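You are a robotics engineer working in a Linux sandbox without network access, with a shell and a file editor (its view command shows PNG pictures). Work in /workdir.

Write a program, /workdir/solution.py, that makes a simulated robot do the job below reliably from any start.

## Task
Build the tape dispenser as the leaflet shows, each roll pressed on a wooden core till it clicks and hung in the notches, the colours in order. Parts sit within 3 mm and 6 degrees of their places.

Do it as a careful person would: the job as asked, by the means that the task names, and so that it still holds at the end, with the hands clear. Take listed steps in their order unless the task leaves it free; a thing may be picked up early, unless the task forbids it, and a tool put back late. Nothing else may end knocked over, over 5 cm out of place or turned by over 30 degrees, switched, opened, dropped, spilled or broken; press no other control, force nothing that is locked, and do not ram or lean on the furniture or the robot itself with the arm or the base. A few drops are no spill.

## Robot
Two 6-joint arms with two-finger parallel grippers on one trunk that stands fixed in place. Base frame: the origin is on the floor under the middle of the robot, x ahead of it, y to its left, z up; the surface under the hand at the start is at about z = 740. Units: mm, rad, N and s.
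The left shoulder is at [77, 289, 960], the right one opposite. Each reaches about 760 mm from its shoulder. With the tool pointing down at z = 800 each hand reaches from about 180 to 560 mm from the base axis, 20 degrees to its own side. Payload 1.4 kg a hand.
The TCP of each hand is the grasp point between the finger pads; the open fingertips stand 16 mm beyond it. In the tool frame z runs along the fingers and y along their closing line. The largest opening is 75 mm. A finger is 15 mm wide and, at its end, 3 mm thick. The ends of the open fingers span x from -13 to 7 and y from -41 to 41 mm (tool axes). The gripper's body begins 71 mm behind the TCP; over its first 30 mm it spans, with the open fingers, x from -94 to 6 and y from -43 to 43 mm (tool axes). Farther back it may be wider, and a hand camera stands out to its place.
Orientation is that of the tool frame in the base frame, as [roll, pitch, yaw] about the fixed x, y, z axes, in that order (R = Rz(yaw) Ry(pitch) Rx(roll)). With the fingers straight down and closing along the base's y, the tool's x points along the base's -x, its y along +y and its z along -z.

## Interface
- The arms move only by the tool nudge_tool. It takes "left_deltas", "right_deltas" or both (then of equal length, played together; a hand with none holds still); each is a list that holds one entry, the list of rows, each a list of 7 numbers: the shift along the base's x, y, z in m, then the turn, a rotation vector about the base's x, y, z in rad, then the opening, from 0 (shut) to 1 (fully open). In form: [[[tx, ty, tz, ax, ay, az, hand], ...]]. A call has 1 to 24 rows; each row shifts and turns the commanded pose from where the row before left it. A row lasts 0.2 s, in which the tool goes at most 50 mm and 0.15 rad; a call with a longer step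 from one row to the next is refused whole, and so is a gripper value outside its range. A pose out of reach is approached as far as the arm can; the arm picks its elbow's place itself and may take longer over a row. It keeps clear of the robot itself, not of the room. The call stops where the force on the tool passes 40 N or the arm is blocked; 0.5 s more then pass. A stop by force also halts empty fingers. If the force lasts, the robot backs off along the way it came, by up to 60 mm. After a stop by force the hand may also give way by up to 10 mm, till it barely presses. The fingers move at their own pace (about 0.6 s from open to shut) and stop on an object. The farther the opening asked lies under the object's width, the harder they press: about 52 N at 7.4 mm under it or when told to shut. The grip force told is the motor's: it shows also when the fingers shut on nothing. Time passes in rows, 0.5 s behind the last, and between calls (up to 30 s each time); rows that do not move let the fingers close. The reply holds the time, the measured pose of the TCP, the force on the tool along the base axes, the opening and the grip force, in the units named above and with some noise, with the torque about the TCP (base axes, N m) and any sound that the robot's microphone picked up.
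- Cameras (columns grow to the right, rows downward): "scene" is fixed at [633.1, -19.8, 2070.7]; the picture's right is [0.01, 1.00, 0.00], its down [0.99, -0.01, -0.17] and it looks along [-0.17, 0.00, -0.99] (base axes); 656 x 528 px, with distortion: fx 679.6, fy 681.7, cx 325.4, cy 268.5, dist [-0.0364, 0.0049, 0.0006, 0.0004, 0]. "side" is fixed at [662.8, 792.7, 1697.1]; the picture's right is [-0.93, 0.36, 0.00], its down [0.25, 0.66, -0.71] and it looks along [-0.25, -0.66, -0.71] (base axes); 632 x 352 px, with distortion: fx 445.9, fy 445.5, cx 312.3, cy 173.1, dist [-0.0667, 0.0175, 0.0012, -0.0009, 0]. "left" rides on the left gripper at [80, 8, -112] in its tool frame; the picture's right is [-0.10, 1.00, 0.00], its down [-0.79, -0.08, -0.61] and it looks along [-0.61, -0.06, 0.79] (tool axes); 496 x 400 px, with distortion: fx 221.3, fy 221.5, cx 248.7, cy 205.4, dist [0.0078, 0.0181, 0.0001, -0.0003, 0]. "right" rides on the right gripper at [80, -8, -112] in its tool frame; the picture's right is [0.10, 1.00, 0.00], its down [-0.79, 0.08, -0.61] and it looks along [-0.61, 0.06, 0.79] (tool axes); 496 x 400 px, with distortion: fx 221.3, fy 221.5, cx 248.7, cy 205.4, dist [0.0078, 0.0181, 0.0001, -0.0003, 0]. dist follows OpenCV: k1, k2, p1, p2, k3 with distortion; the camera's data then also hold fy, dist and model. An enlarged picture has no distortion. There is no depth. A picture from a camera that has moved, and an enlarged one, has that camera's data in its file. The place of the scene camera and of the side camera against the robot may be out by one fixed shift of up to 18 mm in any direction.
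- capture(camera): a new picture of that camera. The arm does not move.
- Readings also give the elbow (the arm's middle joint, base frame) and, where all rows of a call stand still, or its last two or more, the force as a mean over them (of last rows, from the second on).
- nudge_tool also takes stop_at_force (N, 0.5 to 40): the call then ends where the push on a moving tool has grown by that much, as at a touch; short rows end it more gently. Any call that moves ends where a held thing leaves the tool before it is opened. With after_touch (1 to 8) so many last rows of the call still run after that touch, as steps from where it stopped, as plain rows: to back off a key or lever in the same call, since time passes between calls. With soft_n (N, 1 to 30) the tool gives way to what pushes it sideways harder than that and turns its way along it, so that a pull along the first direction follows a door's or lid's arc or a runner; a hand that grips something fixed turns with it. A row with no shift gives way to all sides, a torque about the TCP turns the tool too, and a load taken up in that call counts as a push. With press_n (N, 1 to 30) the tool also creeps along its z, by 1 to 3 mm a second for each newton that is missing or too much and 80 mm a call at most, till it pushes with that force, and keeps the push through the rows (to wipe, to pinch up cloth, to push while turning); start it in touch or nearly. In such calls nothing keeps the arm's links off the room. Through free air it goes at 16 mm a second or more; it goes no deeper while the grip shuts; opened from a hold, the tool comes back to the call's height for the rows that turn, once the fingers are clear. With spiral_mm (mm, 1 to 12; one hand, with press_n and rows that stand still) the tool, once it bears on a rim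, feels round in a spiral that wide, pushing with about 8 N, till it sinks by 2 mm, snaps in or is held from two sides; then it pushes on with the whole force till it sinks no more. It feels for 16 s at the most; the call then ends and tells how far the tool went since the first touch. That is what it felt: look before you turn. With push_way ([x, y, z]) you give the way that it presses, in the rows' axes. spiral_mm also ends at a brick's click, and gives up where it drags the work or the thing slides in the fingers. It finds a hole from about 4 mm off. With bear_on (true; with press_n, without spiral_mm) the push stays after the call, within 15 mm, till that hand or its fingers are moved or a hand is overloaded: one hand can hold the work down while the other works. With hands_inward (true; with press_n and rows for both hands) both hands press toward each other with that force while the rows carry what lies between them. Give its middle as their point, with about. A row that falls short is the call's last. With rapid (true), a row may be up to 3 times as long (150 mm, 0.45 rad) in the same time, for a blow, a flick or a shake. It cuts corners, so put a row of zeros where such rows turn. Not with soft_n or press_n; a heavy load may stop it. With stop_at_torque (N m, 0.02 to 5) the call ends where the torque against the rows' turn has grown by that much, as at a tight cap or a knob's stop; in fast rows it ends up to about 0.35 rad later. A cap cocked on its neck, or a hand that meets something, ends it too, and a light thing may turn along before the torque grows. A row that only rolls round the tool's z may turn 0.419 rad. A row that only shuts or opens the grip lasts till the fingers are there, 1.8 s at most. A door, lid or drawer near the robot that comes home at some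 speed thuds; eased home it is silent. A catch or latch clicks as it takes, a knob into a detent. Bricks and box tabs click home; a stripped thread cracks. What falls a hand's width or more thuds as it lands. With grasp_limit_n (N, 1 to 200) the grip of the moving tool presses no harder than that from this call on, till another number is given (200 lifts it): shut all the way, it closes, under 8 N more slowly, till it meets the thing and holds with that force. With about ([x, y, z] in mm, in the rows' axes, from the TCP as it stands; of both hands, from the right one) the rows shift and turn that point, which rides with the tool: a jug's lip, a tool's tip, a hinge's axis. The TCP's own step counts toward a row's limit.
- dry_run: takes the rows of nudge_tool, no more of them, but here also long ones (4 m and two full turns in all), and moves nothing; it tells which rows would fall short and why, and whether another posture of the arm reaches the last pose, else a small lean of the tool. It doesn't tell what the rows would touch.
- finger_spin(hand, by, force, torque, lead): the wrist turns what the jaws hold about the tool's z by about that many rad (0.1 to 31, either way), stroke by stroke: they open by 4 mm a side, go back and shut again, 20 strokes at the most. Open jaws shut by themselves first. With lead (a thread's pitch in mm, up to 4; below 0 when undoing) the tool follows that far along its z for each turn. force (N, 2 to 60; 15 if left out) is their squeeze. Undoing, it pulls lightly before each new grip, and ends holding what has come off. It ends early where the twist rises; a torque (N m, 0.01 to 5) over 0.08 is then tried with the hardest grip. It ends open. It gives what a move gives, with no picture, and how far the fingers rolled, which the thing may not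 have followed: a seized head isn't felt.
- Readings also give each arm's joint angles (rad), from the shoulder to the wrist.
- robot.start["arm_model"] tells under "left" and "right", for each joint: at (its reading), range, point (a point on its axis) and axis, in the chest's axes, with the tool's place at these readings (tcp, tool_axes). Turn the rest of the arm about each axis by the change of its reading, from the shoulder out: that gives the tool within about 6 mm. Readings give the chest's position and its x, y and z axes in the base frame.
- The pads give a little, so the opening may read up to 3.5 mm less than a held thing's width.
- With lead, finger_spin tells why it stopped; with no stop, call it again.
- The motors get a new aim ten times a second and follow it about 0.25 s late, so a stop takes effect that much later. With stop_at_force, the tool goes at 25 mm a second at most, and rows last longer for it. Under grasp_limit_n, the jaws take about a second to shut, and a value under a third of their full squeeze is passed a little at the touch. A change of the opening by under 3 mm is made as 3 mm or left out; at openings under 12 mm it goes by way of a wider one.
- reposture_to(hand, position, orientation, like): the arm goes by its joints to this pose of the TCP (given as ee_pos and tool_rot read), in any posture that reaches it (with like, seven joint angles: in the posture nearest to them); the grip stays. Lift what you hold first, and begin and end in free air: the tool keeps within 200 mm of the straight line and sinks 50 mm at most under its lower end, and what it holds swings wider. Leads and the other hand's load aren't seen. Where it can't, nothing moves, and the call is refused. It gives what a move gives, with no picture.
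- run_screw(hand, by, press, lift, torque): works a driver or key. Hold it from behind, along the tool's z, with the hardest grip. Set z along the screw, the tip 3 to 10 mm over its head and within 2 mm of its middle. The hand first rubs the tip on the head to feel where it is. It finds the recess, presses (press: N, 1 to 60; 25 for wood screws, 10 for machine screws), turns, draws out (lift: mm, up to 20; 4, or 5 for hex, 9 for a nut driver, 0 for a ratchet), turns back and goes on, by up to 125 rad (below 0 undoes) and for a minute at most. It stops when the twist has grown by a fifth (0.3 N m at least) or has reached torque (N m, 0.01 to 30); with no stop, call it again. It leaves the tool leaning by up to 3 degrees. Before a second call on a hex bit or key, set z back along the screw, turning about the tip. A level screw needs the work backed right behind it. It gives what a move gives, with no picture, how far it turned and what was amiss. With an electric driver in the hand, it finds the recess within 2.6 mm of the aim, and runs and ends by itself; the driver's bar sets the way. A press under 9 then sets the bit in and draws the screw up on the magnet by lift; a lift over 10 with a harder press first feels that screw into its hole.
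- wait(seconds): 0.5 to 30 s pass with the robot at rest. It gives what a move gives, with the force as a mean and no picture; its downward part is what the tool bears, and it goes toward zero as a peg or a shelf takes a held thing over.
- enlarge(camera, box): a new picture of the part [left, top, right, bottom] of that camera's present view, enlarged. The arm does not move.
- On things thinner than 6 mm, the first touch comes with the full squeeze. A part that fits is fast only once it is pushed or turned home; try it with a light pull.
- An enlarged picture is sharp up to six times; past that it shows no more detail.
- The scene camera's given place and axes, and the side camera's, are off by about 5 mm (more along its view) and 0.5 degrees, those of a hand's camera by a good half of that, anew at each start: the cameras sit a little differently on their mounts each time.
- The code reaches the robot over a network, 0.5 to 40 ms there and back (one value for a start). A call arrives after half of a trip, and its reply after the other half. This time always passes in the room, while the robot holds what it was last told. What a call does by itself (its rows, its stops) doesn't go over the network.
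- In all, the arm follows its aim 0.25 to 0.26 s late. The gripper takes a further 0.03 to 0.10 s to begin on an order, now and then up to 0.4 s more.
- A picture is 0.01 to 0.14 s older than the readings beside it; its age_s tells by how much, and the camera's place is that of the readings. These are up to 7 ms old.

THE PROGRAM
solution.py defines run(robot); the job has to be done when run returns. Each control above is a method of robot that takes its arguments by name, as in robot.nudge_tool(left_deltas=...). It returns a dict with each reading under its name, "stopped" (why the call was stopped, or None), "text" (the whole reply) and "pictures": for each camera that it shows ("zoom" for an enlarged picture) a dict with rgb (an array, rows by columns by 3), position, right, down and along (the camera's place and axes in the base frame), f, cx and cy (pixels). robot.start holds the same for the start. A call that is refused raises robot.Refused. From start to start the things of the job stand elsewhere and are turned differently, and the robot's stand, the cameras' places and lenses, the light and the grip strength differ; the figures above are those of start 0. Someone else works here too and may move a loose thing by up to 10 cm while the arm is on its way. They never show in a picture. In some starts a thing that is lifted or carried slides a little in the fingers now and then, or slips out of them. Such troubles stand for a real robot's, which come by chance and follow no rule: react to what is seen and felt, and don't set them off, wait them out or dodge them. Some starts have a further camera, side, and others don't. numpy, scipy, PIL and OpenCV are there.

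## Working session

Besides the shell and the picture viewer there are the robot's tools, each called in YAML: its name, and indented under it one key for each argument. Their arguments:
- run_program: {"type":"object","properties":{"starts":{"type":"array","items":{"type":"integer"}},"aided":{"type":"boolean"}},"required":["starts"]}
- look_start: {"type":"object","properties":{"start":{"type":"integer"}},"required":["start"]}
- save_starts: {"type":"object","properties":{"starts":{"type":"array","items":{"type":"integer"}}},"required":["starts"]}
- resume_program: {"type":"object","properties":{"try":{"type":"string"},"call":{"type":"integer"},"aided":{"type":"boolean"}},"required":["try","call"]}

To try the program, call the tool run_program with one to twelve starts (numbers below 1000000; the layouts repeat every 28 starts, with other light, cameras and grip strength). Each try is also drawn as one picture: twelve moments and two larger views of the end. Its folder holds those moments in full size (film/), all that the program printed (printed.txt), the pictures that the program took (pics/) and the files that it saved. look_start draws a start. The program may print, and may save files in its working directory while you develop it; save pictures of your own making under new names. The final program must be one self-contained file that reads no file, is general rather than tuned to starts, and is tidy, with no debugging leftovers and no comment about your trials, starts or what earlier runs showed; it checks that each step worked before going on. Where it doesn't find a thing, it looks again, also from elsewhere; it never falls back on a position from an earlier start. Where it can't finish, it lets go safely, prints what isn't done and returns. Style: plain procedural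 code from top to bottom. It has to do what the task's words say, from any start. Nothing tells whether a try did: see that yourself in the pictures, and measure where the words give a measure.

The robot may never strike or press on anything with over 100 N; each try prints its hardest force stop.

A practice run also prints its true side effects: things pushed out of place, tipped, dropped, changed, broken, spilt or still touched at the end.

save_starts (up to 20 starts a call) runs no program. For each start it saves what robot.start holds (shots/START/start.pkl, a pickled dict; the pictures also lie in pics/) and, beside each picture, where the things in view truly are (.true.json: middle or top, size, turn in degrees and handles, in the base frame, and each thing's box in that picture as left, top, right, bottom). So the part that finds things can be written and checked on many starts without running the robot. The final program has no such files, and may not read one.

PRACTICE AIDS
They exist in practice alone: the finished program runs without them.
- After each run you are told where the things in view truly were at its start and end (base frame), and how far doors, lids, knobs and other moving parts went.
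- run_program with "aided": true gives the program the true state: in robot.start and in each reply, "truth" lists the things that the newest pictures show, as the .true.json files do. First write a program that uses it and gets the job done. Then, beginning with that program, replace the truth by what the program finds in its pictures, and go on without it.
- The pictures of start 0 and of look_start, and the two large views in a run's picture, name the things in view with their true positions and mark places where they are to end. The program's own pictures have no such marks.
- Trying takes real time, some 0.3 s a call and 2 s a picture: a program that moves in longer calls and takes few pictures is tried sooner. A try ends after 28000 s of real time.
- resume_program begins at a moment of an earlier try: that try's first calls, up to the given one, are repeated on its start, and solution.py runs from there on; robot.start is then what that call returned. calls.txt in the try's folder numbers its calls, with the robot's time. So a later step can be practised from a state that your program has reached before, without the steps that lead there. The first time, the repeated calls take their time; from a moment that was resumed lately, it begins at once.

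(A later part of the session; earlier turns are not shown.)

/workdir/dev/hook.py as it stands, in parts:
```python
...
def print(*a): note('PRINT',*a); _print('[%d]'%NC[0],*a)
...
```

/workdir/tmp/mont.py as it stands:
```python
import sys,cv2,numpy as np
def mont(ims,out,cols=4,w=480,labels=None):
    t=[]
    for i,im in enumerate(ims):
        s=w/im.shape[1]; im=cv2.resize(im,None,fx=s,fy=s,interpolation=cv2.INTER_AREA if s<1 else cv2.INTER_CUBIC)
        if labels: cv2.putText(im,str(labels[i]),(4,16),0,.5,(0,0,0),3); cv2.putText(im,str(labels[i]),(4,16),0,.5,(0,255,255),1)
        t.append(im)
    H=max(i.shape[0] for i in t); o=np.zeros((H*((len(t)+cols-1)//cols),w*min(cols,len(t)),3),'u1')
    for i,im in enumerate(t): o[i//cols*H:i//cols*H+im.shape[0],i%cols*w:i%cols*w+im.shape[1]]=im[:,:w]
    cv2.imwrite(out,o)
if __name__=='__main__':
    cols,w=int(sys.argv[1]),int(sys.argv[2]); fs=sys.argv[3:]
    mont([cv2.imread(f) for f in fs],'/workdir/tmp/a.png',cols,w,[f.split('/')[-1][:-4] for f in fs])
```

run_program:
  starts: [114,116,121,126,128,129,112,113,115,119,125,123]
  aided: true

```text
start 114: the program ran to its end; ended at 921 s after 537 calls; force stops 0; side effects: none; picture: runs/027_start114/film.png
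truly, at the start (base frame, mm): dispenser base middle [486.0, -37.0, 748.0], turned -66.0 degrees; notched cheek middle [694.0, 107.0, 772.0], turned -135.0 degrees; notched cheek middle [669.0, 82.0, 772.0], turned -135.0 degrees; notched cheek middle [643.0, 57.0, 772.0], turned -135.0 degrees; notched cheek middle [618.0, 31.0, 772.0], turned -135.0 degrees; notched cheek middle [593.0, 6.0, 772.0], turned -135.0 degrees; combed rail middle [555.0, 124.0, 757.0], turned -135.0 degrees; wooden core middle [424.0, -214.0, 761.0], turned -135.0 degrees; wooden core middle [370.0, -268.0, 761.0], turned -135.0 degrees; wooden core middle [383.0, -123.0, 756.0], turned 85.0 degrees; wooden core middle [364.0, -399.0, 754.0], turned -12.0 degrees; red tape roll middle [287.0, -319.0, 747.0], turned -106.0 degrees; yellow tape roll middle [344.0, 24.0, 747.0], turned 73.0 degrees; green tape roll middle [224.0, -220.0, 747.0], turned -119.0 degrees; blue tape roll middle [299.0, -101.0, 747.0], turned -139.0 degrees; leaflet middle [623.0, -213.0, 873.0], turned -135.0 degrees
truly, at the end (base frame, mm): dispenser base middle [474.0, -51.0, 748.0], turned -136.0 degrees; notched cheek middle [516.0, -11.0, 774.0], turned -136.0 degrees; notched cheek middle [495.0, -31.0, 774.0], turned -136.0 degrees; notched cheek middle [475.0, -51.0, 775.0], turned -136.0 degrees; notched cheek middle [454.0, -71.0, 774.0], turned -136.0 degrees; notched cheek middle [433.0, -91.0, 774.0], turned -136.0 degrees; combed rail middle [452.0, -28.0, 786.0], turned -136.0 degrees; wooden core middle [514.0, -30.0, 786.0], turned 134.0 degrees; wooden core middle [493.0, -50.0, 786.0], turned 134.0 degrees; wooden core middle [451.0, -90.0, 786.0], turned 134.0 degrees; wooden core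 middle [472.0, -71.0, 786.0], turned -45.0 degrees; red tape roll middle [514.0, -30.0, 786.0], turned 134.0 degrees; yellow tape roll middle [493.0, -50.0, 786.0], turned -46.0 degrees; green tape roll middle [472.0, -71.0, 786.0], turned 134.0 degrees; blue tape roll middle [451.0, -90.0, 786.0], turned 134.0 degrees; green paper block middle [163.0, -451.0, 755.0], turned -136.0 degrees

start 116: the program ran to its end; ended at 1257 s after 738 calls; force stops 0; side effects: none; picture: runs/027_start116/film.png
truly, at the start (base frame, mm): dispenser base middle [451.0, -63.0, 748.0], turned 146.0 degrees; notched cheek middle [694.0, 107.0, 772.0], turned -135.0 degrees; notched cheek middle [669.0, 82.0, 772.0], turned -135.0 degrees; notched cheek middle [643.0, 57.0, 772.0], turned -135.0 degrees; notched cheek middle [618.0, 31.0, 772.0], turned -135.0 degrees; notched cheek middle [593.0, 6.0, 772.0], turned -135.0 degrees; combed rail middle [555.0, 124.0, 757.0], turned -135.0 degrees; wooden core middle [450.0, -438.0, 754.0], turned 75.0 degrees; wooden core middle [404.0, -393.0, 754.0], turned -53.0 degrees; wooden core middle [249.0, -81.0, 754.0], turned 171.0 degrees; wooden core middle [297.0, -190.0, 756.0], turned -140.0 degrees; red tape roll middle [281.0, -339.0, 747.0], turned -127.0 degrees; yellow tape roll middle [325.0, -113.0, 747.0], turned -134.0 degrees; green tape roll middle [233.0, -267.0, 747.0], turned -135.0 degrees; blue tape roll middle [207.0, -141.0, 747.0], turned -105.0 degrees; leaflet middle [623.0, -213.0, 873.0], turned -135.0 degrees
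truly, at the end (base frame, mm): dispenser base middle [472.0, -68.0, 748.0], turned -140.0 degrees; notched cheek middle [516.0, -31.0, 775.0], turned -140.0 degrees; notched cheek middle [494.0, -49.0, 774.0], turned -140.0 degrees; notched cheek middle [472.0, -68.0, 774.0], turned -140.0 degrees; notched cheek middle [450.0, -86.0, 774.0], turned -140.0 degrees; notched cheek middle [427.0, -105.0, 774.0], turned -140.0 degrees; combed rail middle [451.0, -43.0, 786.0], turned -140.0 degrees; wooden core middle [450.0, -438.0, 754.0], turned 75.0 degrees; wooden core middle [491.0, -67.0, 786.0], turned -50.0 degrees; wooden core middle [513.0, -49.0, 786.0], turned -51.0 degrees; wooden core middle [469.0, -86.0, 786.0], turned -50.0 degrees; red tape roll middle [513.0, -49.0, 786.0], turned 129.0 degrees; yellow tape roll middle [491.0, -67.0, 786.0], turned 130.0 degrees; green tape roll middle [469.0, -86.0, 786.0], turned -50.0 degrees; blue tape roll middle [207.0, -141.0, 747.0], turned -105.0 degrees; green paper block middle [163.0, -451.0, 755.0], turned -136.0 degrees
[287] mishap: the cheek does not go into the base
[369] mishap: the cheek does not go into the base
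[735] mishap: the right arm finds no free way
[736] mishap: the right arm finds no free way
[737] mishap: the right arm finds no free way
[738] mishap: the right arm finds no free way
[738] not done: gave up

start 121: the program ran to its end; ended at 655 s after 432 calls; force stops 0; side effects: disp cheek is still touched; picture: runs/027_start121/film.png
truly, at the start (base frame, mm): dispenser base middle [544.0, 66.0, 748.0], turned 123.0 degrees; notched cheek middle [730.0, 214.0, 772.0], turned -135.0 degrees; notched cheek middle [704.0, 188.0, 772.0], turned -135.0 degrees; notched cheek middle [679.0, 163.0, 772.0], turned -135.0 degrees; notched cheek middle [653.0, 137.0, 772.0], turned -135.0 degrees; notched cheek middle [628.0, 112.0, 772.0], turned -135.0 degrees; combed rail middle [590.0, 230.0, 757.0], turned -135.0 degrees; wooden core middle [459.0, -108.0, 761.0], turned -135.0 degrees; wooden core middle [399.0, -328.0, 754.0], turned 26.0 degrees; wooden core middle [326.0, -151.0, 754.0], turned 149.0 degrees; wooden core middle [348.0, -266.0, 754.0], turned 117.0 degrees; red tape roll middle [502.0, -44.0, 747.0], turned -46.0 degrees; yellow tape roll middle [381.0, 33.0, 747.0], turned 130.0 degrees; green tape roll middle [354.0, 114.0, 747.0], turned -18.0 degrees; blue tape roll middle [259.0, -15.0, 747.0], turned -130.0 degrees; pink paper block middle [268.0, -298.0, 755.0], turned -136.0 degrees
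truly, at the end (base frame, mm): dispenser base middle [479.0, 65.0, 748.0], turned -159.0 degrees; notched cheek middle [730.0, 214.0, 772.0], turned -135.0 degrees; notched cheek middle [704.0, 188.0, 772.0], turned -135.0 degrees; notched cheek middle [481.0, 61.0, 797.0], turned -159.0 degrees; notched cheek middle [451.0, 55.0, 774.0], turned -159.0 degrees; notched cheek middle [424.0, 45.0, 774.0], turned -159.0 degrees; combed rail middle [590.0, 230.0, 757.0], turned -135.0 degrees; wooden core middle [459.0, -108.0, 761.0], turned -135.0 degrees; wooden core middle [399.0, -328.0, 754.0], turned 26.0 degrees; wooden core middle [326.0, -151.0, 754.0], turned 149.0 degrees; wooden core middle [348.0, -266.0, 754.0], turned 117.0 degrees; red tape roll middle [502.0, -44.0, 747.0], turned -46.0 degrees; yellow tape roll middle [381.0, 33.0, 747.0], turned 130.0 degrees; green tape roll middle [354.0, 114.0, 747.0], turned -18.0 degrees; blue tape roll middle [259.0, -15.0, 747.0], turned -130.0 degrees; leaflet middle [651.0, -111.0, 873.0], turned -135.0 degrees
[212] mishap: the cheek does not go into the base
[291] mishap: the cheek does not go into the base
[358] mishap: the cheek does not go into the base
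[432] mishap: the cheek does not go into the base
[432] not done: gave up

start 126: the program ran to its end; ended at 160 s after 67 calls; force stops 0; side effects: none; picture: runs/027_start126/film.png
truly, at the start (base frame, mm): dispenser base middle [469.0, -54.0, 748.0], turned -7.0 degrees; notched cheek middle [694.0, 108.0, 772.0], turned -135.0 degrees; notched cheek middle [669.0, 82.0, 772.0], turned -135.0 degrees; notched cheek middle [643.0, 57.0, 772.0], turned -135.0 degrees; notched cheek middle [618.0, 31.0, 772.0], turned -135.0 degrees; notched cheek middle [593.0, 6.0, 772.0], turned -135.0 degrees; combed rail middle [555.0, 124.0, 757.0], turned -135.0 degrees; wooden core middle [272.0, -75.0, 754.0], turned 31.0 degrees; wooden core middle [318.0, -16.0, 754.0], turned 31.0 degrees; wooden core middle [435.0, -373.0, 754.0], turned 12.0 degrees; wooden core middle [355.0, -303.0, 756.0], turned 153.0 degrees; red tape roll middle [282.0, -342.0, 747.0], turned 128.0 degrees; yellow tape roll middle [406.0, 86.0, 747.0], turned -33.0 degrees; green tape roll middle [201.0, -206.0, 747.0], turned -118.0 degrees; blue tape roll middle [266.0, -159.0, 747.0], turned -128.0 degrees; pink paper block middle [232.0, -404.0, 755.0], turned -136.0 degrees
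truly, at the end (base frame, mm): dispenser base middle [469.0, -54.0, 748.0], turned -7.0 degrees; notched cheek middle [694.0, 108.0, 772.0], turned -135.0 degrees; notched cheek middle [669.0, 82.0, 772.0], turned -135.0 degrees; notched cheek middle [643.0, 57.0, 772.0], turned -135.0 degrees; notched cheek middle [618.0, 31.0, 772.0], turned -135.0 degrees; notched cheek middle [593.0, 6.0, 772.0], turned -135.0 degrees; combed rail middle [555.0, 124.0, 757.0], turned -135.0 degrees; wooden core middle [272.0, -75.0, 754.0], turned 31.0 degrees; wooden core middle [318.0, -16.0, 754.0], turned 31.0 degrees; wooden core middle [435.0, -373.0, 754.0], turned 12.0 degrees; wooden core middle [355.0, -303.0, 756.0], turned 153.0 degrees; red tape roll middle [282.0, -342.0, 747.0], turned 128.0 degrees; yellow tape roll middle [406.0, 86.0, 747.0], turned -33.0 degrees; green tape roll middle [201.0, -206.0, 747.0], turned -118.0 degrees; blue tape roll middle [266.0, -159.0, 747.0], turned -128.0 degrees; pink paper block middle [232.0, -404.0, 755.0], turned -136.0 degrees
[67] not done: the right hand does not find the grid

start 128: the program ran to its end; ended at 1144 s after 707 calls; force stops 0; side effects: none; picture: runs/027_start128/film.png
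truly, at the start (base frame, mm): dispenser base middle [380.0, 63.0, 748.0], turned 1.0 degrees; notched cheek middle [465.0, 367.0, 772.0], turned -90.0 degrees; notched cheek middle [465.0, 331.0, 772.0], turned -90.0 degrees; notched cheek middle [465.0, 295.0, 772.0], turned -90.0 degrees; notched cheek middle [465.0, 259.0, 772.0], turned -90.0 degrees; notched cheek middle [465.0, 223.0, 772.0], turned -90.0 degrees; combed rail middle [355.0, 280.0, 757.0], turned -90.0 degrees; wooden core middle [412.0, 177.0, 754.0], turned -83.0 degrees; wooden core middle [495.0, 7.0, 754.0], turned -8.0 degrees; wooden core middle [579.0, -201.0, 754.0], turned 179.0 degrees; wooden core middle [305.0, 200.0, 754.0], turned -88.0 degrees; red tape roll middle [481.0, -210.0, 747.0], turned 54.0 degrees; yellow tape roll middle [316.0, -46.0, 747.0], turned -49.0 degrees; green tape roll middle [392.0, -202.0, 747.0], turned -90.0 degrees; blue tape roll middle [323.0, -130.0, 747.0], turned -73.0 degrees; pink paper block middle [500.0, -322.0, 755.0], turned -91.0 degrees
truly, at the end (base frame, mm): dispenser base middle [402.0, 66.0, 748.0], turned -90.0 degrees; notched cheek middle [401.0, 124.0, 774.0], turned -90.0 degrees; notched cheek middle [401.0, 95.0, 774.0], turned -90.0 degrees; notched cheek middle [402.0, 66.0, 774.0], turned -90.0 degrees; notched cheek middle [402.0, 37.0, 774.0], turned -90.0 degrees; notched cheek middle [402.0, 8.0, 774.0], turned -90.0 degrees; combed rail middle [369.0, 66.0, 786.0], turned -90.0 degrees; wooden core middle [415.0, 22.0, 786.0], turned 180.0 degrees; wooden core middle [414.0, 80.0, 786.0], turned -179.0 degrees; wooden core middle [413.0, 109.0, 786.0], turned 0.0 degrees; wooden core middle [415.0, 51.0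, 786.0], turned -179.0 degrees; red tape roll middle [413.0, 109.0, 786.0], turned 0.0 degrees; yellow tape roll middle [414.0, 80.0, 786.0], turned -179.0 degrees; green tape roll middle [415.0, 51.0, 786.0], turned -179.0 degrees; blue tape roll middle [415.0, 22.0, 786.0], turned 180.0 degrees; orange paper block middle [335.0, -485.0, 755.0], turned -91.0 degrees
[298] mishap: the core does not go into the jig

start 129: the program ran to its end; ended at 611 s after 390 calls; force stops 0; side effects: none; picture: runs/027_start129/film.png
truly, at the start (base frame, mm): dispenser base middle [401.0, -71.0, 748.0], turned -36.0 degrees; notched cheek middle [694.0, 37.0, 772.0], turned -135.0 degrees; notched cheek middle [669.0, 11.0, 772.0], turned -135.0 degrees; notched cheek middle [643.0, -14.0, 772.0], turned -135.0 degrees; notched cheek middle [618.0, -40.0, 772.0], turned -135.0 degrees; notched cheek middle [593.0, -65.0, 772.0], turned -135.0 degrees; combed rail middle [555.0, 53.0, 757.0], turned -135.0 degrees; wooden core middle [424.0, -285.0, 761.0], turned -135.0 degrees; wooden core middle [252.0, -386.0, 754.0], turned -59.0 degrees; wooden core middle [319.0, -158.0, 754.0], turned 158.0 degrees; wooden core middle [319.0, -288.0, 761.0], turned -135.0 degrees; red tape roll middle [404.0, -465.0, 747.0], turned -98.0 degrees; yellow tape roll middle [514.0, -157.0, 747.0], turned -36.0 degrees; green tape roll middle [195.0, -292.0, 747.0], turned -143.0 degrees; blue tape roll middle [453.0, 38.0, 747.0], turned 21.0 degrees; leaflet middle [623.0, -283.0, 873.0], turned -135.0 degrees
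truly, at the end (base frame, mm): dispenser base middle [453.0, -120.0, 748.0], turned -140.0 degrees; notched cheek middle [497.0, -83.0, 774.0], turned -140.0 degrees; notched cheek middle [475.0, -101.0, 774.0], turned -140.0 degrees; notched cheek middle [453.0, -120.0, 774.0], turned -140.0 degrees; notched cheek middle [431.0, -138.0, 774.0], turned -140.0 degrees; notched cheek middle [409.0, -157.0, 774.0], turned -140.0 degrees; combed rail middle [432.0, -95.0, 786.0], turned -140.0 degrees; wooden core middle [424.0, -285.0, 761.0], turned -135.0 degrees; wooden core middle [252.0, -386.0, 754.0], turned -59.0 degrees; wooden core middle [319.0, -158.0, 754.0], turned 158.0 degrees; wooden core middle [319.0, -288.0, 761.0], turned -135.0 degrees; red tape roll middle [404.0, -465.0, 747.0], turned -98.0 degrees; yellow tape roll middle [518.0, -162.0, 747.0], turned -38.0 degrees; green tape roll middle [195.0, -292.0, 747.0], turned -143.0 degrees; blue tape roll middle [453.0, 38.0, 747.0], turned 21.0 degrees; leaflet middle [623.0, -283.0, 873.0], turned -135.0 degrees
[334] mishap: the cheek does not go into the base
[387] mishap: the right arm finds no free way
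[388] mishap: the right arm finds no free way
[389] mishap: the right arm finds no free way
[390] mishap: the right arm finds no free way
[390] not done: gave up

start 112: the program ran to its end; ended at 433 s after 244 calls; force stops 0; side effects: none; picture: runs/027_start112/film.png
truly, at the start (base frame, mm): dispenser base middle [426.0, -74.0, 748.0], turned -136.0 degrees; notched cheek middle [624.0, 108.0, 772.0], turned -135.0 degrees; notched cheek middle [598.0, 82.0, 772.0], turned -135.0 degrees; notched cheek middle [573.0, 57.0, 772.0], turned -135.0 degrees; notched cheek middle [547.0, 31.0, 772.0], turned -135.0 degrees; notched cheek middle [522.0, 6.0, 772.0], turned -135.0 degrees; combed rail middle [484.0, 124.0, 757.0], turned -135.0 degrees; wooden core middle [302.0, 24.0, 754.0], turned 118.0 degrees; wooden core middle [271.0, -331.0, 754.0], turned -2.0 degrees; wooden core middle [377.0, 44.0, 754.0], turned 98.0 degrees; wooden core middle [377.0, 135.0, 754.0], turned 51.0 degrees; red tape roll middle [368.0, -408.0, 747.0], turned 143.0 degrees; yellow tape roll middle [230.0, -55.0, 747.0], turned 105.0 degrees; green tape roll middle [206.0, -292.0, 747.0], turned -139.0 degrees; blue tape roll middle [187.0, -154.0, 747.0], turned -127.0 degrees; leaflet middle [558.0, -210.0, 873.0], turned -136.0 degrees
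truly, at the end (base frame, mm): dispenser base middle [423.0, -71.0, 748.0], turned -137.0 degrees; notched cheek middle [465.0, -31.0, 774.0], turned -137.0 degrees; notched cheek middle [444.0, -51.0, 774.0], turned -137.0 degrees; notched cheek middle [423.0, -71.0, 774.0], turned -137.0 degrees; notched cheek middle [402.0, -91.0, 774.0], turned -137.0 degrees; notched cheek middle [381.0, -110.0, 774.0], turned -137.0 degrees; combed rail middle [400.0, -46.0, 786.0], turned -137.0 degrees; wooden core middle [248.0, -217.0, 761.0], turned 88.0 degrees; wooden core middle [271.0, -331.0, 754.0], turned -2.0 degrees; wooden core middle [377.0, 44.0, 754.0], turned 98.0 degrees; wooden core middle [377.0, 135.0, 754.0], turned 51.0 degrees; red tape roll middle [368.0, -408.0, 747.0], turned 143.0 degrees; yellow tape roll middle [230.0, -55.0, 747.0], turned 105.0 degrees; green tape roll middle [206.0, -292.0, 747.0], turned -139.0 degrees; blue tape roll middle [187.0, -154.0, 747.0], turned -127.0 degrees; pink paper block middle [162.0, -404.0, 755.0], turned -136.0 degrees
[241] mishap: the right arm finds no free way
[242] mishap: the right arm finds no free way
[243] mishap: the right arm finds no free way
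[244] mishap: the right arm finds no free way
[244] not done: gave up

start 113: the program ran to its end; ended at 765 s after 539 calls; force stops 0; side effects: disp cheek is still touched; picture: runs/027_start113/film.png
truly, at the start (base frame, mm): dispenser base middle [491.0, -152.0, 748.0], turned -135.0 degrees; notched cheek middle [694.0, 37.0, 772.0], turned -135.0 degrees; notched cheek middle [669.0, 11.0, 772.0], turned -135.0 degrees; notched cheek middle [643.0, -14.0, 772.0], turned -135.0 degrees; notched cheek middle [618.0, -40.0, 772.0], turned -135.0 degrees; notched cheek middle [593.0, -65.0, 772.0], turned -135.0 degrees; combed rail middle [555.0, 53.0, 757.0], turned -135.0 degrees; wooden core middle [459.0, -419.0, 754.0], turned 142.0 degrees; wooden core middle [370.0, -339.0, 761.0], turned -135.0 degrees; wooden core middle [394.0, -121.0, 754.0], turned -136.0 degrees; wooden core middle [319.0, -288.0, 761.0], turned -135.0 degrees; red tape roll middle [322.0, -445.0, 747.0], turned -75.0 degrees; yellow tape roll middle [335.0, -82.0, 747.0], turned 62.0 degrees; green tape roll middle [255.0, -364.0, 747.0], turned -109.0 degrees; blue tape roll middle [431.0, -18.0, 747.0], turned -145.0 degrees; pink paper block middle [232.0, -475.0, 755.0], turned -136.0 degrees
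truly, at the end (base frame, mm): dispenser base middle [501.0, -158.0, 748.0], turned -137.0 degrees; notched cheek middle [694.0, 37.0, 772.0], turned -135.0 degrees; notched cheek middle [524.0, -140.0, 798.0], turned -137.0 degrees; notched cheek middle [502.0, -159.0, 774.0], turned -137.0 degrees; notched cheek middle [480.0, -178.0, 774.0], turned -138.0 degrees; notched cheek middle [459.0, -197.0, 774.0], turned -138.0 degrees; combed rail middle [555.0, 53.0, 757.0], turned -135.0 degrees; wooden core middle [459.0, -419.0, 754.0], turned 142.0 degrees; wooden core middle [370.0, -339.0, 761.0], turned -135.0 degrees; wooden core middle [394.0, -121.0, 754.0], turned -136.0 degrees; wooden core middle [319.0, -288.0, 761.0], turned -135.0 degrees; red tape roll middle [322.0, -445.0, 747.0], turned -75.0 degrees; yellow tape roll middle [335.0, -82.0, 747.0], turned 62.0 degrees; green tape roll middle [255.0, -364.0, 747.0], turned -109.0 degrees; blue tape roll middle [431.0, -18.0, 747.0], turned -145.0 degrees; leaflet middle [665.0, -227.0, 873.0], turned -133.0 degrees
[345] mishap: the cheek does not go into the base
[404] mishap: the cheek does not go into the base
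[478] mishap: the cheek does not go into the base
[539] mishap: the cheek does not go into the base
[539] not done: gave up

start 115: the program ran to its end; ended at 662 s after 459 calls; force stops 0; side effects: disp cheek is still touched; picture: runs/027_start115/film.png
truly, at the start (base frame, mm): dispenser base middle [497.0, -149.0, 748.0], turned -138.0 degrees; notched cheek middle [694.0, 37.0, 772.0], turned -135.0 degrees; notched cheek middle [669.0, 11.0, 772.0], turned -135.0 degrees; notched cheek middle [643.0, -14.0, 772.0], turned -135.0 degrees; notched cheek middle [618.0, -40.0, 772.0], turned -135.0 degrees; notched cheek middle [593.0, -65.0, 772.0], turned -135.0 degrees; combed rail middle [555.0, 53.0, 757.0], turned -135.0 degrees; wooden core middle [430.0, -453.0, 754.0], turned 8.0 degrees; wooden core middle [278.0, -150.0, 754.0], turned -42.0 degrees; wooden core middle [358.0, -129.0, 754.0], turned -78.0 degrees; wooden core middle [298.0, -82.0, 754.0], turned 162.0 degrees; red tape roll middle [301.0, -416.0, 747.0], turned 3.0 degrees; yellow tape roll middle [423.0, -20.0, 747.0], turned -98.0 degrees; green tape roll middle [261.0, -330.0, 747.0], turned -160.0 degrees; blue tape roll middle [221.0, -208.0, 747.0], turned -115.0 degrees; leaflet middle [623.0, -283.0, 873.0], turned -135.0 degrees
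truly, at the end (base frame, mm): dispenser base middle [506.0, -160.0, 748.0], turned -137.0 degrees; notched cheek middle [695.0, 39.0, 821.0], turned -135.0 degrees; notched cheek middle [527.0, -141.0, 774.0], turned -137.0 degrees; notched cheek middle [506.0, -160.0, 774.0], turned -137.0 degrees; notched cheek middle [486.0, -180.0, 774.0], turned -137.0 degrees; notched cheek middle [464.0, -199.0, 774.0], turned -137.0 degrees; combed rail middle [555.0, 53.0, 757.0], turned -135.0 degrees; wooden core middle [430.0, -453.0, 754.0], turned 8.0 degrees; wooden core middle [278.0, -150.0, 754.0], turned -42.0 degrees; wooden core middle [358.0, -129.0, 754.0], turned -78.0 degrees; wooden core middle [298.0, -82.0, 754.0], turned 162.0 degrees; red tape roll middle [301.0, -416.0, 747.0], turned 3.0 degrees; yellow tape roll middle [423.0, -20.0, 747.0], turned -98.0 degrees; green tape roll middle [261.0, -330.0, 747.0], turned -160.0 degrees; blue tape roll middle [221.0, -208.0, 747.0], turned -115.0 degrees; leaflet middle [623.0, -283.0, 873.0], turned -135.0 degrees
[200] mishap: the cheek does not go into the base
[459] mishap: the cheek cannot be handed over
[459] mishap: the cheek cannot be handed over
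[459] mishap: the cheek cannot be handed over
[459] mishap: the cheek cannot be handed over
[459] not done: gave up

start 119: the program ran to its end; ended at 759 s after 423 calls; force stops 0; side effects: none; picture: runs/027_start119/film.png
truly, at the start (base frame, mm): dispenser base middle [436.0, 92.0, 748.0], turned -36.0 degrees; notched cheek middle [694.0, 178.0, 772.0], turned -135.0 degrees; notched cheek middle [669.0, 153.0, 772.0], turned -135.0 degrees; notched cheek middle [643.0, 127.0, 772.0], turned -135.0 degrees; notched cheek middle [618.0, 102.0, 772.0], turned -135.0 degrees; notched cheek middle [593.0, 76.0, 772.0], turned -135.0 degrees; combed rail middle [555.0, 194.0, 757.0], turned -135.0 degrees; wooden core middle [549.0, -5.0, 754.0], turned -32.0 degrees; wooden core middle [414.0, -322.0, 754.0], turned -95.0 degrees; wooden core middle [402.0, -62.0, 754.0], turned -8.0 degrees; wooden core middle [329.0, 51.0, 754.0], turned -102.0 degrees; red tape roll middle [302.0, -235.0, 747.0], turned -119.0 degrees; yellow tape roll middle [287.0, -16.0, 747.0], turned -125.0 degrees; green tape roll middle [374.0, -394.0, 747.0], turned 148.0 degrees; blue tape roll middle [234.0, -84.0, 747.0], turned -121.0 degrees; pink paper block middle [232.0, -333.0, 755.0], turned -136.0 degrees
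truly, at the end (base frame, mm): dispenser base middle [435.0, 93.0, 748.0], turned -36.0 degrees; notched cheek middle [388.0, 126.0, 774.0], turned -35.0 degrees; notched cheek middle [411.0, 109.0, 774.0], turned -36.0 degrees; notched cheek middle [435.0, 92.0, 774.0], turned -36.0 degrees; notched cheek middle [458.0, 76.0, 774.0], turned -36.0 degrees; notched cheek middle [482.0, 59.0, 774.0], turned -36.0 degrees; combed rail middle [415.0, 66.0, 786.0], turned -35.0 degrees; wooden core middle [549.0, -5.0, 754.0], turned -32.0 degrees; wooden core middle [372.0, -92.0, 761.0], turned 25.0 degrees; wooden core middle [406.0, 127.0, 786.0], turned -126.0 degrees; wooden core middle [430.0, 110.0, 786.0], turned -126.0 degrees; red tape roll middle [406.0, 127.0, 786.0], turned -126.0 degrees; yellow tape roll middle [430.0, 110.0, 786.0], turned 54.0 degrees; green tape roll middle [374.0, -394.0, 747.0], turned 148.0 degrees; blue tape roll middle [234.0, -84.0, 747.0], turned -121.0 degrees; leaflet middle [618.0, -145.0, 873.0], turned -134.0 degrees
[420] mishap: the right arm finds no free way
[421] mishap: the right arm finds no free way
[422] mishap: the right arm finds no free way
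[423] mishap: the right arm finds no free way
[423] not done: gave up

start 125: the program ran to its end; ended at 950 s after 545 calls; force stops 0; side effects: none; picture: runs/027_start125/film.png
truly, at the start (base frame, mm): dispenser base middle [499.0, 57.0, 748.0], turned -77.0 degrees; notched cheek middle [515.0, 317.0, 772.0], turned -90.0 degrees; notched cheek middle [515.0, 281.0, 772.0], turned -90.0 degrees; notched cheek middle [515.0, 245.0, 772.0], turned -90.0 degrees; notched cheek middle [515.0, 209.0, 772.0], turned -90.0 degrees; notched cheek middle [515.0, 173.0, 772.0], turned -90.0 degrees; combed rail middle [405.0, 230.0, 757.0], turned -90.0 degrees; wooden core middle [551.0, -102.0, 761.0], turned -90.0 degrees; wooden core middle [735.0, -285.0, 754.0], turned 131.0 degrees; wooden core middle [658.0, -279.0, 754.0], turned 52.0 degrees; wooden core middle [357.0, -88.0, 754.0], turned 54.0 degrees; red tape roll middle [529.0, -259.0, 747.0], turned 136.0 degrees; yellow tape roll middle [350.0, 158.0, 747.0], turned -168.0 degrees; green tape roll middle [424.0, -241.0, 747.0], turned -100.0 degrees; blue tape roll middle [371.0, 39.0, 747.0], turned -23.0 degrees; leaflet middle [695.0, 41.0, 873.0], turned -90.0 degrees
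truly, at the end (base frame, mm): dispenser base middle [499.0, 57.0, 748.0], turned -77.0 degrees; notched cheek middle [485.0, 113.0, 774.0], turned -77.0 degrees; notched cheek middle [492.0, 85.0, 774.0], turned -77.0 degrees; notched cheek middle [498.0, 57.0, 774.0], turned -77.0 degrees; notched cheek middle [505.0, 29.0, 775.0], turned -77.0 degrees; notched cheek middle [511.0, 1.0, 774.0], turned -77.0 degrees; combed rail middle [466.0, 50.0, 786.0], turned -77.0 degrees; wooden core middle [500.0, 102.0, 786.0], turned -167.0 degrees; wooden core middle [520.0, 18.0, 786.0], turned 13.0 degrees; wooden core middle [513.0, 46.0, 786.0], turned 14.0 degrees; wooden core middle [507.0, 74.0, 786.0], turned -167.0 degrees; red tape roll middle [500.0, 102.0, 786.0], turned 13.0 degrees; yellow tape roll middle [507.0, 74.0, 786.0], turned -167.0 degrees; green tape roll middle [513.0, 46.0, 786.0], turned -166.0 degrees; blue tape roll middle [520.0, 18.0, 786.0], turned -167.0 degrees; orange paper block middle [385.0, -535.0, 755.0], turned -91.0 degrees
[530] mishap: the left arm is held up on its way

start 123: the program ran to its end; ended at 616 s after 152 calls; force stops 0; side effects: none; picture: runs/027_start123/film.png
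truly, at the start (base frame, mm): dispenser base middle [480.0, 84.0, 748.0], turned -125.0 degrees; notched cheek middle [730.0, 214.0, 772.0], turned -135.0 degrees; notched cheek middle [704.0, 188.0, 772.0], turned -135.0 degrees; notched cheek middle [679.0, 163.0, 772.0], turned -135.0 degrees; notched cheek middle [653.0, 137.0, 772.0], turned -135.0 degrees; notched cheek middle [628.0, 112.0, 772.0], turned -135.0 degrees; combed rail middle [590.0, 230.0, 757.0], turned -135.0 degrees; wooden core middle [332.0, -83.0, 756.0], turned 55.0 degrees; wooden core middle [533.0, -41.0, 754.0], turned 38.0 degrees; wooden core middle [542.0, 279.0, 754.0], turned 102.0 degrees; wooden core middle [470.0, -311.0, 754.0], turned 165.0 degrees; red tape roll middle [344.0, -222.0, 747.0], turned -160.0 degrees; yellow tape roll middle [384.0, 139.0, 747.0], turned -152.0 degrees; green tape roll middle [235.0, -139.0, 747.0], turned -160.0 degrees; blue tape roll middle [300.0, 3.0, 747.0], turned -157.0 degrees; pink paper block middle [268.0, -298.0, 755.0], turned -136.0 degrees
truly, at the end (base frame, mm): dispenser base middle [480.0, 84.0, 748.0], turned -125.0 degrees; notched cheek middle [730.0, 214.0, 772.0], turned -135.0 degrees; notched cheek middle [704.0, 188.0, 772.0], turned -135.0 degrees; notched cheek middle [679.0, 163.0, 772.0], turned -135.0 degrees; notched cheek middle [653.0, 137.0, 772.0], turned -135.0 degrees; notched cheek middle [628.0, 112.0, 772.0], turned -135.0 degrees; combed rail middle [590.0, 230.0, 757.0], turned -135.0 degrees; wooden core middle [332.0, -83.0, 756.0], turned 55.0 degrees; wooden core middle [533.0, -41.0, 754.0], turned 38.0 degrees; wooden core middle [542.0, 279.0, 754.0], turned 102.0 degrees; wooden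 core middle [470.0, -311.0, 754.0], turned 165.0 degrees; red tape roll middle [344.0, -222.0, 747.0], turned -160.0 degrees; yellow tape roll middle [384.0, 139.0, 747.0], turned -152.0 degrees; green tape roll middle [235.0, -139.0, 747.0], turned -160.0 degrees; blue tape roll middle [300.0, 3.0, 747.0], turned -157.0 degrees; leaflet middle [178.0, -587.0, 873.0], turned -135.0 degrees
[152] not done: not found: core
```

```bash
cd /workdir
tail -qn1 runs/027_*/debug.txt; grep -n "fit_part\|PRINT" runs/027_start113/debug.txt | head -20
```

```text
END call 244 t 433 real 663 cpu 101
END call 539 t 765 real 942 cpu 103
END call 537 t 921 real 1056 cpu 135
END call 459 t 662 real 808 cpu 99
END call 738 t 1257 real 1344 cpu 220
END call 423 t 759 real 918 cpu 126
END call 432 t 656 real 886 cpu 112
END call 152 t 616 real 913 cpu 319
END call 545 t 950 real 1015 cpu 125
END call 67 t 160 real 163 cpu 21
END call 707 t 1144 real 1260 cpu 158
END call 390 t 611 real 846 cpu 117
22:fit_part cheek  (call 53, t 128, real 403)
195:fit_part cheek  (call 175, t 316, real 553)
259:fit_part cheek  (call 216, t 366, real 593)
304:fit_part cheek  (call 249, t 406, real 624)
445:PRINT mishap: the cheek does not go into the base
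446:fit_part cheek  (call 345, t 526, real 724)
566:PRINT mishap: the cheek does not go into the base
567:fit_part cheek  (call 404, t 599, real 793)
693:PRINT mishap: the cheek does not go into the base
694:fit_part cheek  (call 478, t 691, real 873)
819:PRINT mishap: the cheek does not go into the base
820:PRINT not done: gave up
```

```bash
cd /workdir && sed -n 22,100p runs/027_start113/debug.txt | cut -c1-170
```

```text
fit_part cheek  (call 53, t 128, real 403)
  pick left cheek  (call 53, t 128, real 403)
    sight 59 left n=247 jump [-1.3 0.7 1.4 | 0.2 0.1 0.1] tcp [179.2 182.3 101.2] w 24.1
      fit cheek 0.71/235 [0.4 -0.7 -0.1 | -0.0 -0.0 0.1] +- [0.3 0.4 0.2] ERR [ 0.72 -0.89 -0.06] tilt 0/0.0
    sight 61 left n=355 jump [0.0 -0.3 -0.3 | -0.1 -0.0 -0.0] tcp [182.2 177.4  76.5] w 24.1
      fit cheek 0.75/235 [-0.2 0.3 0.0 | -0.0 -0.2 -0.1] +- [0.3 0.6 0.2] ERR [ 0.43 -0.54 -0.03] tilt 0/0.2
      glide 50 q3 0.92 miss [-0.7 -0.8 -6.6 | -0.2 -0.0 0.0]
    sight 69 left n=155 jump [0.2 0.3 0.4 | 0.1 -0.0 -0.0] tcp [180.6 179.3  90.4] w 9.2
      fit cheek 0.75/226 [1.5 -0.1 -0.4 | 0.0 0.9 -0.0] +- [0.6 0.1 0.8] ERR [ 0.76 -0.95 -0.13] tilt 1/0.9
      fit cheek 0.74/229 [1.3 -0.2 1.5 | 0.0 -1.3 -0.1] +- [0.5 0.1 0.9] ERR [ 0.14 -0.99  2.09] tilt 1/1.2
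      hold [1.1 -0.1 0.1 | 0.0 0.9 -0.0] ERR [ 0.76 -0.95 -0.13] tilt 1/0.9
   -> tilt 44 w 9.2 in-hand [1.1 -0.1 0.1 | 0.0 0.9 -0.0]
  line_up left  (call 69, t 186, real 427)
    sight 71 left n=351 jump [-0.2 0.0 -0.1 | -0.0 0.0 -0.0] tcp [371.4 169.2  96.5] w 9.2
      fit cheek 0.68/228 [0.5 -0.1 -0.4 | 0.0 -0.1 -0.0] +- [0.4 0.1 0.6] ERR [ 1.09 -0.05 -1.89] tilt 1/0.4
      fit cheek 0.66/227 [0.7 -0.0 -1.0 | 0.0 0.6 -0.0] +- [0.4 0.1 0.8] ERR [ 1.38  0.01 -2.59] tilt 1/1.1
      hold [1.1 0.0 0.1 | -0.0 0.9 0.0] ERR [ 0.57  0.05 -1.46] tilt 1/0.5
      fit base 0.86/496 [-0.2 -0.2 0.1 | 0.0 0.0 0.2] +- [0.1 0.2 0.1] ERR [-0.55  0.12  0.01] tilt 0/0.2
    sight 73 left n=368 jump [-0.7 0.3 0.3 | 0.1 0.0 0.1] tcp [372.6 170.4  68.9] w 9.2
      fit cheek 0.67/228 [0.5 -0.0 -0.5 | 0.0 0.5 -0.0] +- [0.4 0.1 0.7] ERR [ 1.54  0.13 -1.73] tilt 1/0.4
      fit cheek 0.67/227 [0.7 -0.0 -0.8 | 0.0 0.8 0.0] +- [0.4 0.1 0.7] ERR [ 1.76  0.15 -2.09] tilt 1/0.7
      hold [1.1 -0.0 0.1 | -0.0 0.9 0.0] ERR [ 0.99  0.16 -1.13] tilt 1/0.1
      fit base 0.84/549 [-0.2 0.1 -0.0 | -0.0 0.0 0.1] +- [0.1 0.2 0.1] ERR [-0.7   0.21  0.01] tilt 0/0.2
    sight 79 left n=395 jump [-0.4 0.3 0.2 | 0.1 0.0 0.0] tcp [371.4 171.1  59. ] w 9.2
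      fit cheek 0.70/228 [0.3 0.0 0.0 | 0.0 0.4 0.0] +- [0.4 0.1 0.7] ERR [ 0.9   0.08 -0.74] tilt 1/0.5
      fit cheek 0.70/227 [0.4 0.0 -0.1 | 0.0 0.7 0.0] +- [0.5 0.1 0.8] ERR [ 1.01  0.09 -0.86] tilt 1/0.7
      hold [1.1 -0.0 0.1 | -0.0 0.9 0.0] ERR [ 0.5   0.04 -0.68] tilt 1/0.3
      fit base 0.81/527 [0.1 0.0 -0.1 | -0.0 -0.0 -0.0] +- [0.1 0.2 0.1] ERR [-0.63  0.23 -0.06] tilt 0/0.1
    sight 82 left n=410 jump [-0.2 -0.0 -0.3 | -0.0 0.0 0.0] tcp [371.8 170.4  59.3] w 9.2
      fit cheek 0.71/228 [0.4 0.0 -0.2 | -0.0 0.2 -0.0] +- [0.4 0.1 0.7] ERR [ 0.79  0.35 -1.08] tilt 1/0.5
      fit cheek 0.70/228 [0.6 0.0 -0.4 | -0.0 0.6 -0.0] +- [0.5 0.1 0.8] ERR [ 0.97  0.35 -1.38] tilt 1/0.8
      hold [1.1 -0.0 0.1 | -0.0 0.9 0.0] ERR [ 0.33  0.34 -0.89] tilt 1/0.3
      fit base 0.82/527 [-0.0 -0.0 -0.0 | -0.0 -0.0 0.1] +- [0.1 0.2 0.1] ERR [-0.66  0.19 -0.11] tilt 0/0.1
   -> [-0.5 -0.7 10.6 | -0.2 0.1 -0.0]
  bear_down left 3.0  (call 82, t 201, real 443)
   -> [0.7 2.8 6.0 | 0.9 0.1 -0.1] F [-2.  3.  7.]
  line_up left  (call 84, t 206, real 447)
    sight 86 left n=410 jump [-0.7 0.5 0.6 | 0.1 0.0 0.1] tcp [372.2 172.2  98.8] w 9.2
      fit cheek 0.66/228 [0.6 -0.1 -0.4 | 0.0 -0.0 -0.0] +- [0.4 0.1 0.6] ERR [ 1.83 -0.26 -1.55] tilt 2/0.7
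      fit cheek 0.66/228 [0.7 -0.1 -0.7 | 0.0 0.0 -0.0] +- [0.4 0.1 0.7] ERR [ 1.98 -0.24 -1.85] tilt 2/0.6
      hold [1.1 -0.0 0.1 | -0.0 0.9 0.0] ERR [ 1.27 -0.12 -1.16] tilt 2/0.7
      fit base 0.86/451 [0.3 0.4 0.0 | 0.0 0.0 -0.1] +- [0.1 0.3 0.1] ERR [-0.36  0.58 -0.09] tilt 0/0.1
    sight 88 left n=365 jump [-0.4 0.1 0.1 | 0.0 0.0 0.0] tcp [372.  170.2  67.7] w 9.2
      fit cheek 0.69/227 [0.4 0.0 -0.5 | 0.0 0.6 0.0] +- [0.4 0.1 0.7] ERR [ 1.3   0.09 -1.14] tilt 1/0.5
      fit cheek 0.69/227 [0.5 0.0 -0.6 | 0.0 0.6 0.0] +- [0.4 0.1 0.7] ERR [ 1.43  0.09 -1.32] tilt 1/0.6
      hold [1.1 0.0 0.1 | -0.0 0.9 0.0] ERR [ 0.81  0.08 -0.56] tilt 1/0.1
      fit base 0.84/549 [-0.3 -0.1 0.0 | -0.0 0.0 0.1] +- [0.1 0.2 0.1] ERR [-0.68  0.5  -0.06] tilt 0/0.2
    sight 95 left n=371 jump [0.1 0.3 0.5 | 0.1 -0.0 0.0] tcp [372.3 172.2  59.3] w 9.2
      fit cheek 0.68/228 [0.4 0.0 -0.2 | 0.0 0.5 0.0] +- [0.4 0.1 0.7] ERR [ 1.42 -0.16 -1.94] tilt 1/0.4
      fit cheek 0.65/241 [1.7 0.1 -0.4 | 0.0 -1.6 0.0] +- [1.  0.1 1.4] ERR [ 2.41 -0.13 -1.75] tilt 1/1.7
      hold [1.1 -0.0 0.1 | -0.0 0.9 0.0] ERR [ 0.93 -0.19 -1.64] tilt 1/0.1
      fit base 0.81/526 [-0.0 -0.2 -0.0 | -0.0 0.0 0.1] +- [0.1 0.2 0.1] ERR [-0.68  0.34 -0.06] tilt 0/0.2
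      glide 6 q3 1.11 miss [0.2 1.7 3.8 | 0.4 -0.1 -0.1]
    sight 98 left n=367 jump [0.1 -0.6 -0.9 | -0.1 0.0 -0.0] tcp [372.4 170.3  58.4] w 9.2
      fit cheek 0.63/228 [0.4 0.0 -0.4 | 0.0 0.3 0.0] +- [0.4 0.1 0.7] ERR [ 1.22  0.49 -1.98] tilt 1/0.4
      fit cheek 0.61/234 [1.5 0.0 -0.3 | 0.0 -2.2 0.0] +- [0.5 0.1 0.9] ERR [ 1.9   0.48 -1.41] tilt 1/2.1
      hold [1.1 -0.0 0.1 | -0.0 0.9 0.0] ERR [ 0.8   0.46 -1.55] tilt 1/0.2
      fit base 0.80/525 [-0.3 0.3 0.1 | -0.0 0.0 -0.1] +- [0.1 0.2 0.1] ERR [-0.94  0.65 -0.01] tilt 0/0.2
    sight 101 left n=389 jump [0.1 0.4 0.8 | 0.1 -0.0 0.0] tcp [372.3 172.4  62. ] w 9.2
      fit cheek 0.67/228 [0.4 0.0 -0.4 | 0.0 0.3 0.0] +- [0.4 0.1 0.7] ERR [ 1.4  -0.19 -1.67] tilt 1/0.1
      fit cheek 0.67/228 [0.5 0.0 -0.7 | 0.0 0.5 0.0] +- [0.4 0.1 0.8] ERR [ 1.55 -0.19 -1.95] tilt 1/0.2
      hold [1.1 0.0 0.1 | -0.0 0.9 0.0] ERR [ 0.98 -0.2  -1.21] tilt 1/0.3
      fit base 0.83/532 [0.3 -0.3 -0.0 | -0.0 -0.0 0.1] +- [0.1 0.2 0.1] ERR [-0.59  0.3  -0.05] tilt 0/0.2
    sight 103 left n=361 jump [-0.2 -0.2 -0.4 | -0.1 0.0 0.0] tcp [372.  171.4  59.2] w 9.2
      fit cheek 0.68/228 [0.4 0.0 -0.2 | 0.0 0.5 -0.0] +- [0.4 0.1 0.7] ERR [ 1.1   0.23 -1.41] tilt 1/0.5
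      fit cheek 0.69/228 [0.5 0.0 -0.3 | -0.0 0.4 -0.0] +- [0.5 0.1 0.8] ERR [ 1.2   0.22 -1.44] tilt 1/0.4
      hold [1.1 -0.0 0.1 | -0.0 0.9 0.0] ERR [ 0.6   0.21 -1.1 ] tilt 1/0.3
      fit base 0.81/525 [-0.1 0.3 0.0 | -0.0 0.0 -0.1] +- [0.1 0.2 0.1] ERR [-0.73  0.57 -0.04] tilt 0/0.2
   -> [-0.3 -0.1 10.6 | 0.0 0.0 0.0]
  bear_down left 3.0  (call 103, t 225, real 472)
   -> [0.2 2.0 6.1 | 0.7 -0.2 0.0] F [-3.  5.  6.]
  line_up left  (call 105, t 230, real 476)
    sight 107 left n=430 jump [-0.9 0.4 0.3 | 0.1 0.0 0.1] tcp [372.5 172.8 100.5] w 9.2
      fit cheek 0.64/229 [0.6 -0.1 -0.4 | 0.0 -0.1 -0.0] +- [0.4 0.1 0.7] ERR [ 1.56 -0.55 -0.89] tilt 2/0.6
      fit cheek 0.64/228 [0.7 -0.1 -0.7 | 0.0 0.1 -0.0] +- [0.4 0.1 0.7] ERR [ 1.75 -0.52 -1.3 ] tilt 2/0.4
      hold [1.1 -0.0 0.1 | -0.0 0.9 0.0] ERR [ 1.02 -0.41 -0.54] tilt 2/0.5
      fit base 0.86/446 [0.7 -0.1 -0.0 | 0.0 -0.0 -0.1] +- [0.1 0.3 0.1] ERR [-0.08  0.51 -0.06] tilt 0/0.2
    sight 109 left n=403 jump [0.1 0.0 0.0 | 0.0 -0.0 -0.0] tcp [373.7 169.5  66.7] w 9.2
      fit cheek 0.59/228 [0.5 -0.0 -0.5 | -0.0 0.2 -0.0] +- [0.4 0.1 0.6] ERR [ 1.44  0.53 -1.22] tilt 1/0.7
```

```bash
cd /workdir && cat > tmp/seat.py <<'EOF'
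exec(open('/workdir/tmp/lib.py').read())
import re,glob
run=sys.argv[1]; what=sys.argv[2] if len(sys.argv)>2 else 'cheek'
for d in sorted(glob.glob('/workdir/runs/%s_*'%run)):
    L=open(d+'/debug.txt').read().split('\n'); cur=None; out=[]; k=0
    for i,l in enumerate(L):
        m=re.match(r'  pick (\w+) (.*?)  ',l)
        if m: cur=m[2]; arm=m[1][0]; k=0
        m=re.match(r'   -> tilt (\d+)',l)
        if m: tilt=m[1]
        if l.startswith('  bear_down') and cur and what in cur:
            j=i+1
            while not L[j].startswith('   ->'): j+=1
            f=lambda s:np.array([float(v) for v in re.findall(r'-?\d+\.?\d*',s)])
            a,b=f(L[i-1]),f(L[j]); k+=1
            if len(a)>=6 and k<=int(sys.argv[3] if len(sys.argv)>3 else 2): out.append('%s%s#%d (%.1f %.1f)->(%.1f %.1f %.1f|%.1f)'%(arm,tilt,k,a[0],a[1],b[0],b[1],b[2],b[3]))
    print(d[-3:],'  '.join(out))
EOF
python tmp/seat.py 027
```

```text
112 l19#1 (0.6 0.2)->(-0.3 0.0 4.4|-0.0)  l19#2 (0.2 0.9)->(0.0 -0.1 -1.1|-0.0)  l29#1 (0.4 -0.7)->(0.4 -0.9 -0.4|-0.3)  l30#1 (0.3 -0.7)->(0.1 -0.2 -0.5|-0.1)  l29#1 (0.5 0.3)->(0.3 -0.2 -0.6|-0.1)  l39#1 (-0.4 -0.0)->(0.6 0.3 -0.9|0.2)
113 l44#1 (-0.5 -0.7)->(0.7 2.8 6.0|0.9)  l44#2 (-0.3 -0.1)->(0.2 2.0 6.1|0.7)  l49#1 (-0.3 0.4)->(0.4 1.3 5.1|0.6)  l49#2 (0.1 -0.4)->(0.9 -0.9 -0.8|-0.0)  l50#1 (0.2 0.3)->(0.4 0.2 -0.9|-0.1)  l54#1 (-0.4 0.6)->(0.2 4.4 6.1|1.4)  l54#2 (-0.5 -0.5)->(0.0 5.6 6.4|1.5)
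114 l39#1 (-0.3 -0.2)->(-0.5 -0.5 -1.2|0.2)  l40#1 (0.0 0.5)->(-0.2 -0.1 -0.7|0.1)  l45#1 (0.4 -0.4)->(0.1 0.1 -0.9|0.2)  l50#1 (-0.3 -0.1)->(-0.0 -0.1 -0.5|0.3)  l54#1 (-0.4 -0.1)->(-0.8 2.3 5.2|1.1)  l54#2 (0.5 -0.6)->(0.0 0.4 0.2|0.1)
115 l50#1 (-0.2 -0.7)->(0.7 1.4 6.5|0.5)  l50#2 (-0.5 -0.3)->(-0.1 0.7 6.5|0.4)  l50#1 (0.0 -0.1)->(1.0 -0.8 -0.4|-0.2)  l55#1 (0.5 0.6)->(-0.4 -0.1 -0.3|0.2)  l54#1 (0.6 0.8)->(-0.7 4.2 6.1|1.3)  l54#2 (0.0 -0.4)->(0.5 3.0 6.4|1.0)
116 l39#1 (-0.3 0.2)->(0.6 -0.6 -1.1|-0.0)  l40#1 (-0.0 -0.6)->(0.3 -0.1 -1.0|0.2)  l44#1 (0.3 -0.2)->(0.3 0.1 -1.2|0.2)  l49#1 (-0.3 0.1)->(0.2 -0.3 -0.9|0.1)  l55#1 (0.0 0.8)->(-0.5 3.9 6.7|1.6)  l55#2 (0.4 0.2)->(-0.3 3.7 6.0|1.5)
119 l29#1 (0.1 0.4)->(-0.2 0.0 -0.4|0.0)  l39#1 (-0.3 0.2)->(-0.5 0.5 -0.1|0.2)  l39#1 (0.6 -0.3)->(-0.2 -0.2 -0.2|0.1)  l44#1 (-0.1 0.7)->(-0.4 -0.1 -0.4|0.0)  l49#1 (0.2 -0.1)->(0.1 -1.0 -0.1|-0.3)
121 l38#1 (0.3 -0.4)->(0.2 -0.5 -0.6|-0.0)  l40#1 (0.2 0.1)->(0.3 -0.1 -0.7|0.2)  l50#1 (0.5 0.7)->(1.1 2.4 5.8|0.9)  l50#2 (-0.6 -0.2)->(0.1 0.4 5.7|0.2)
123 
125 l29#1 (-0.3 -0.3)->(-1.8 -0.4 -0.6|0.1)  l19#1 (-0.4 0.3)->(-0.6 -2.3 -3.2|-0.3)  l20#1 (0.5 -0.1)->(0.1 0.1 -0.4|0.0)  l9#1 (-0.1 -0.3)->(-0.8 -0.7 0.2|-0.4)  l9#1 (0.2 0.4)->(-0.4 -0.6 0.4|-0.0)
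126 
128 l9#1 (0.5 0.2)->(-0.2 -0.3 -0.4|0.0)  l9#1 (0.3 -0.2)->(-0.1 -0.2 -0.5|-0.1)  l10#1 (0.6 -0.6)->(0.4 -0.4 -0.5|-0.2)  l9#1 (0.2 0.5)->(0.0 -0.3 0.5|-0.1)  l9#1 (-0.4 -0.6)->(-0.1 -0.8 0.7|-0.3)
129 l49#1 (0.2 -0.6)->(0.1 -0.9 -0.7|0.0)  l50#1 (-0.1 -0.6)->(-0.1 1.9 6.1|0.9)  l50#2 (0.6 -0.1)->(0.3 0.2 5.2|0.6)  l55#1 (-0.4 0.2)->(0.1 4.2 6.8|1.6)  l55#2 (-0.4 -0.5)->(-0.1 2.2 6.0|1.3)  l54#1 (0.2 -0.2)->(0.5 1.8 6.2|1.2)  l54#2 (-0.2 -0.5)->(-0.3 0.2 0.4|0.3)  l59#1 (-0.4 -0.5)->(-0.4 5.2 7.0|1.8)  l59#2 (0.6 -0.2)->(-0.3 5.3 7.5|2.0)
```

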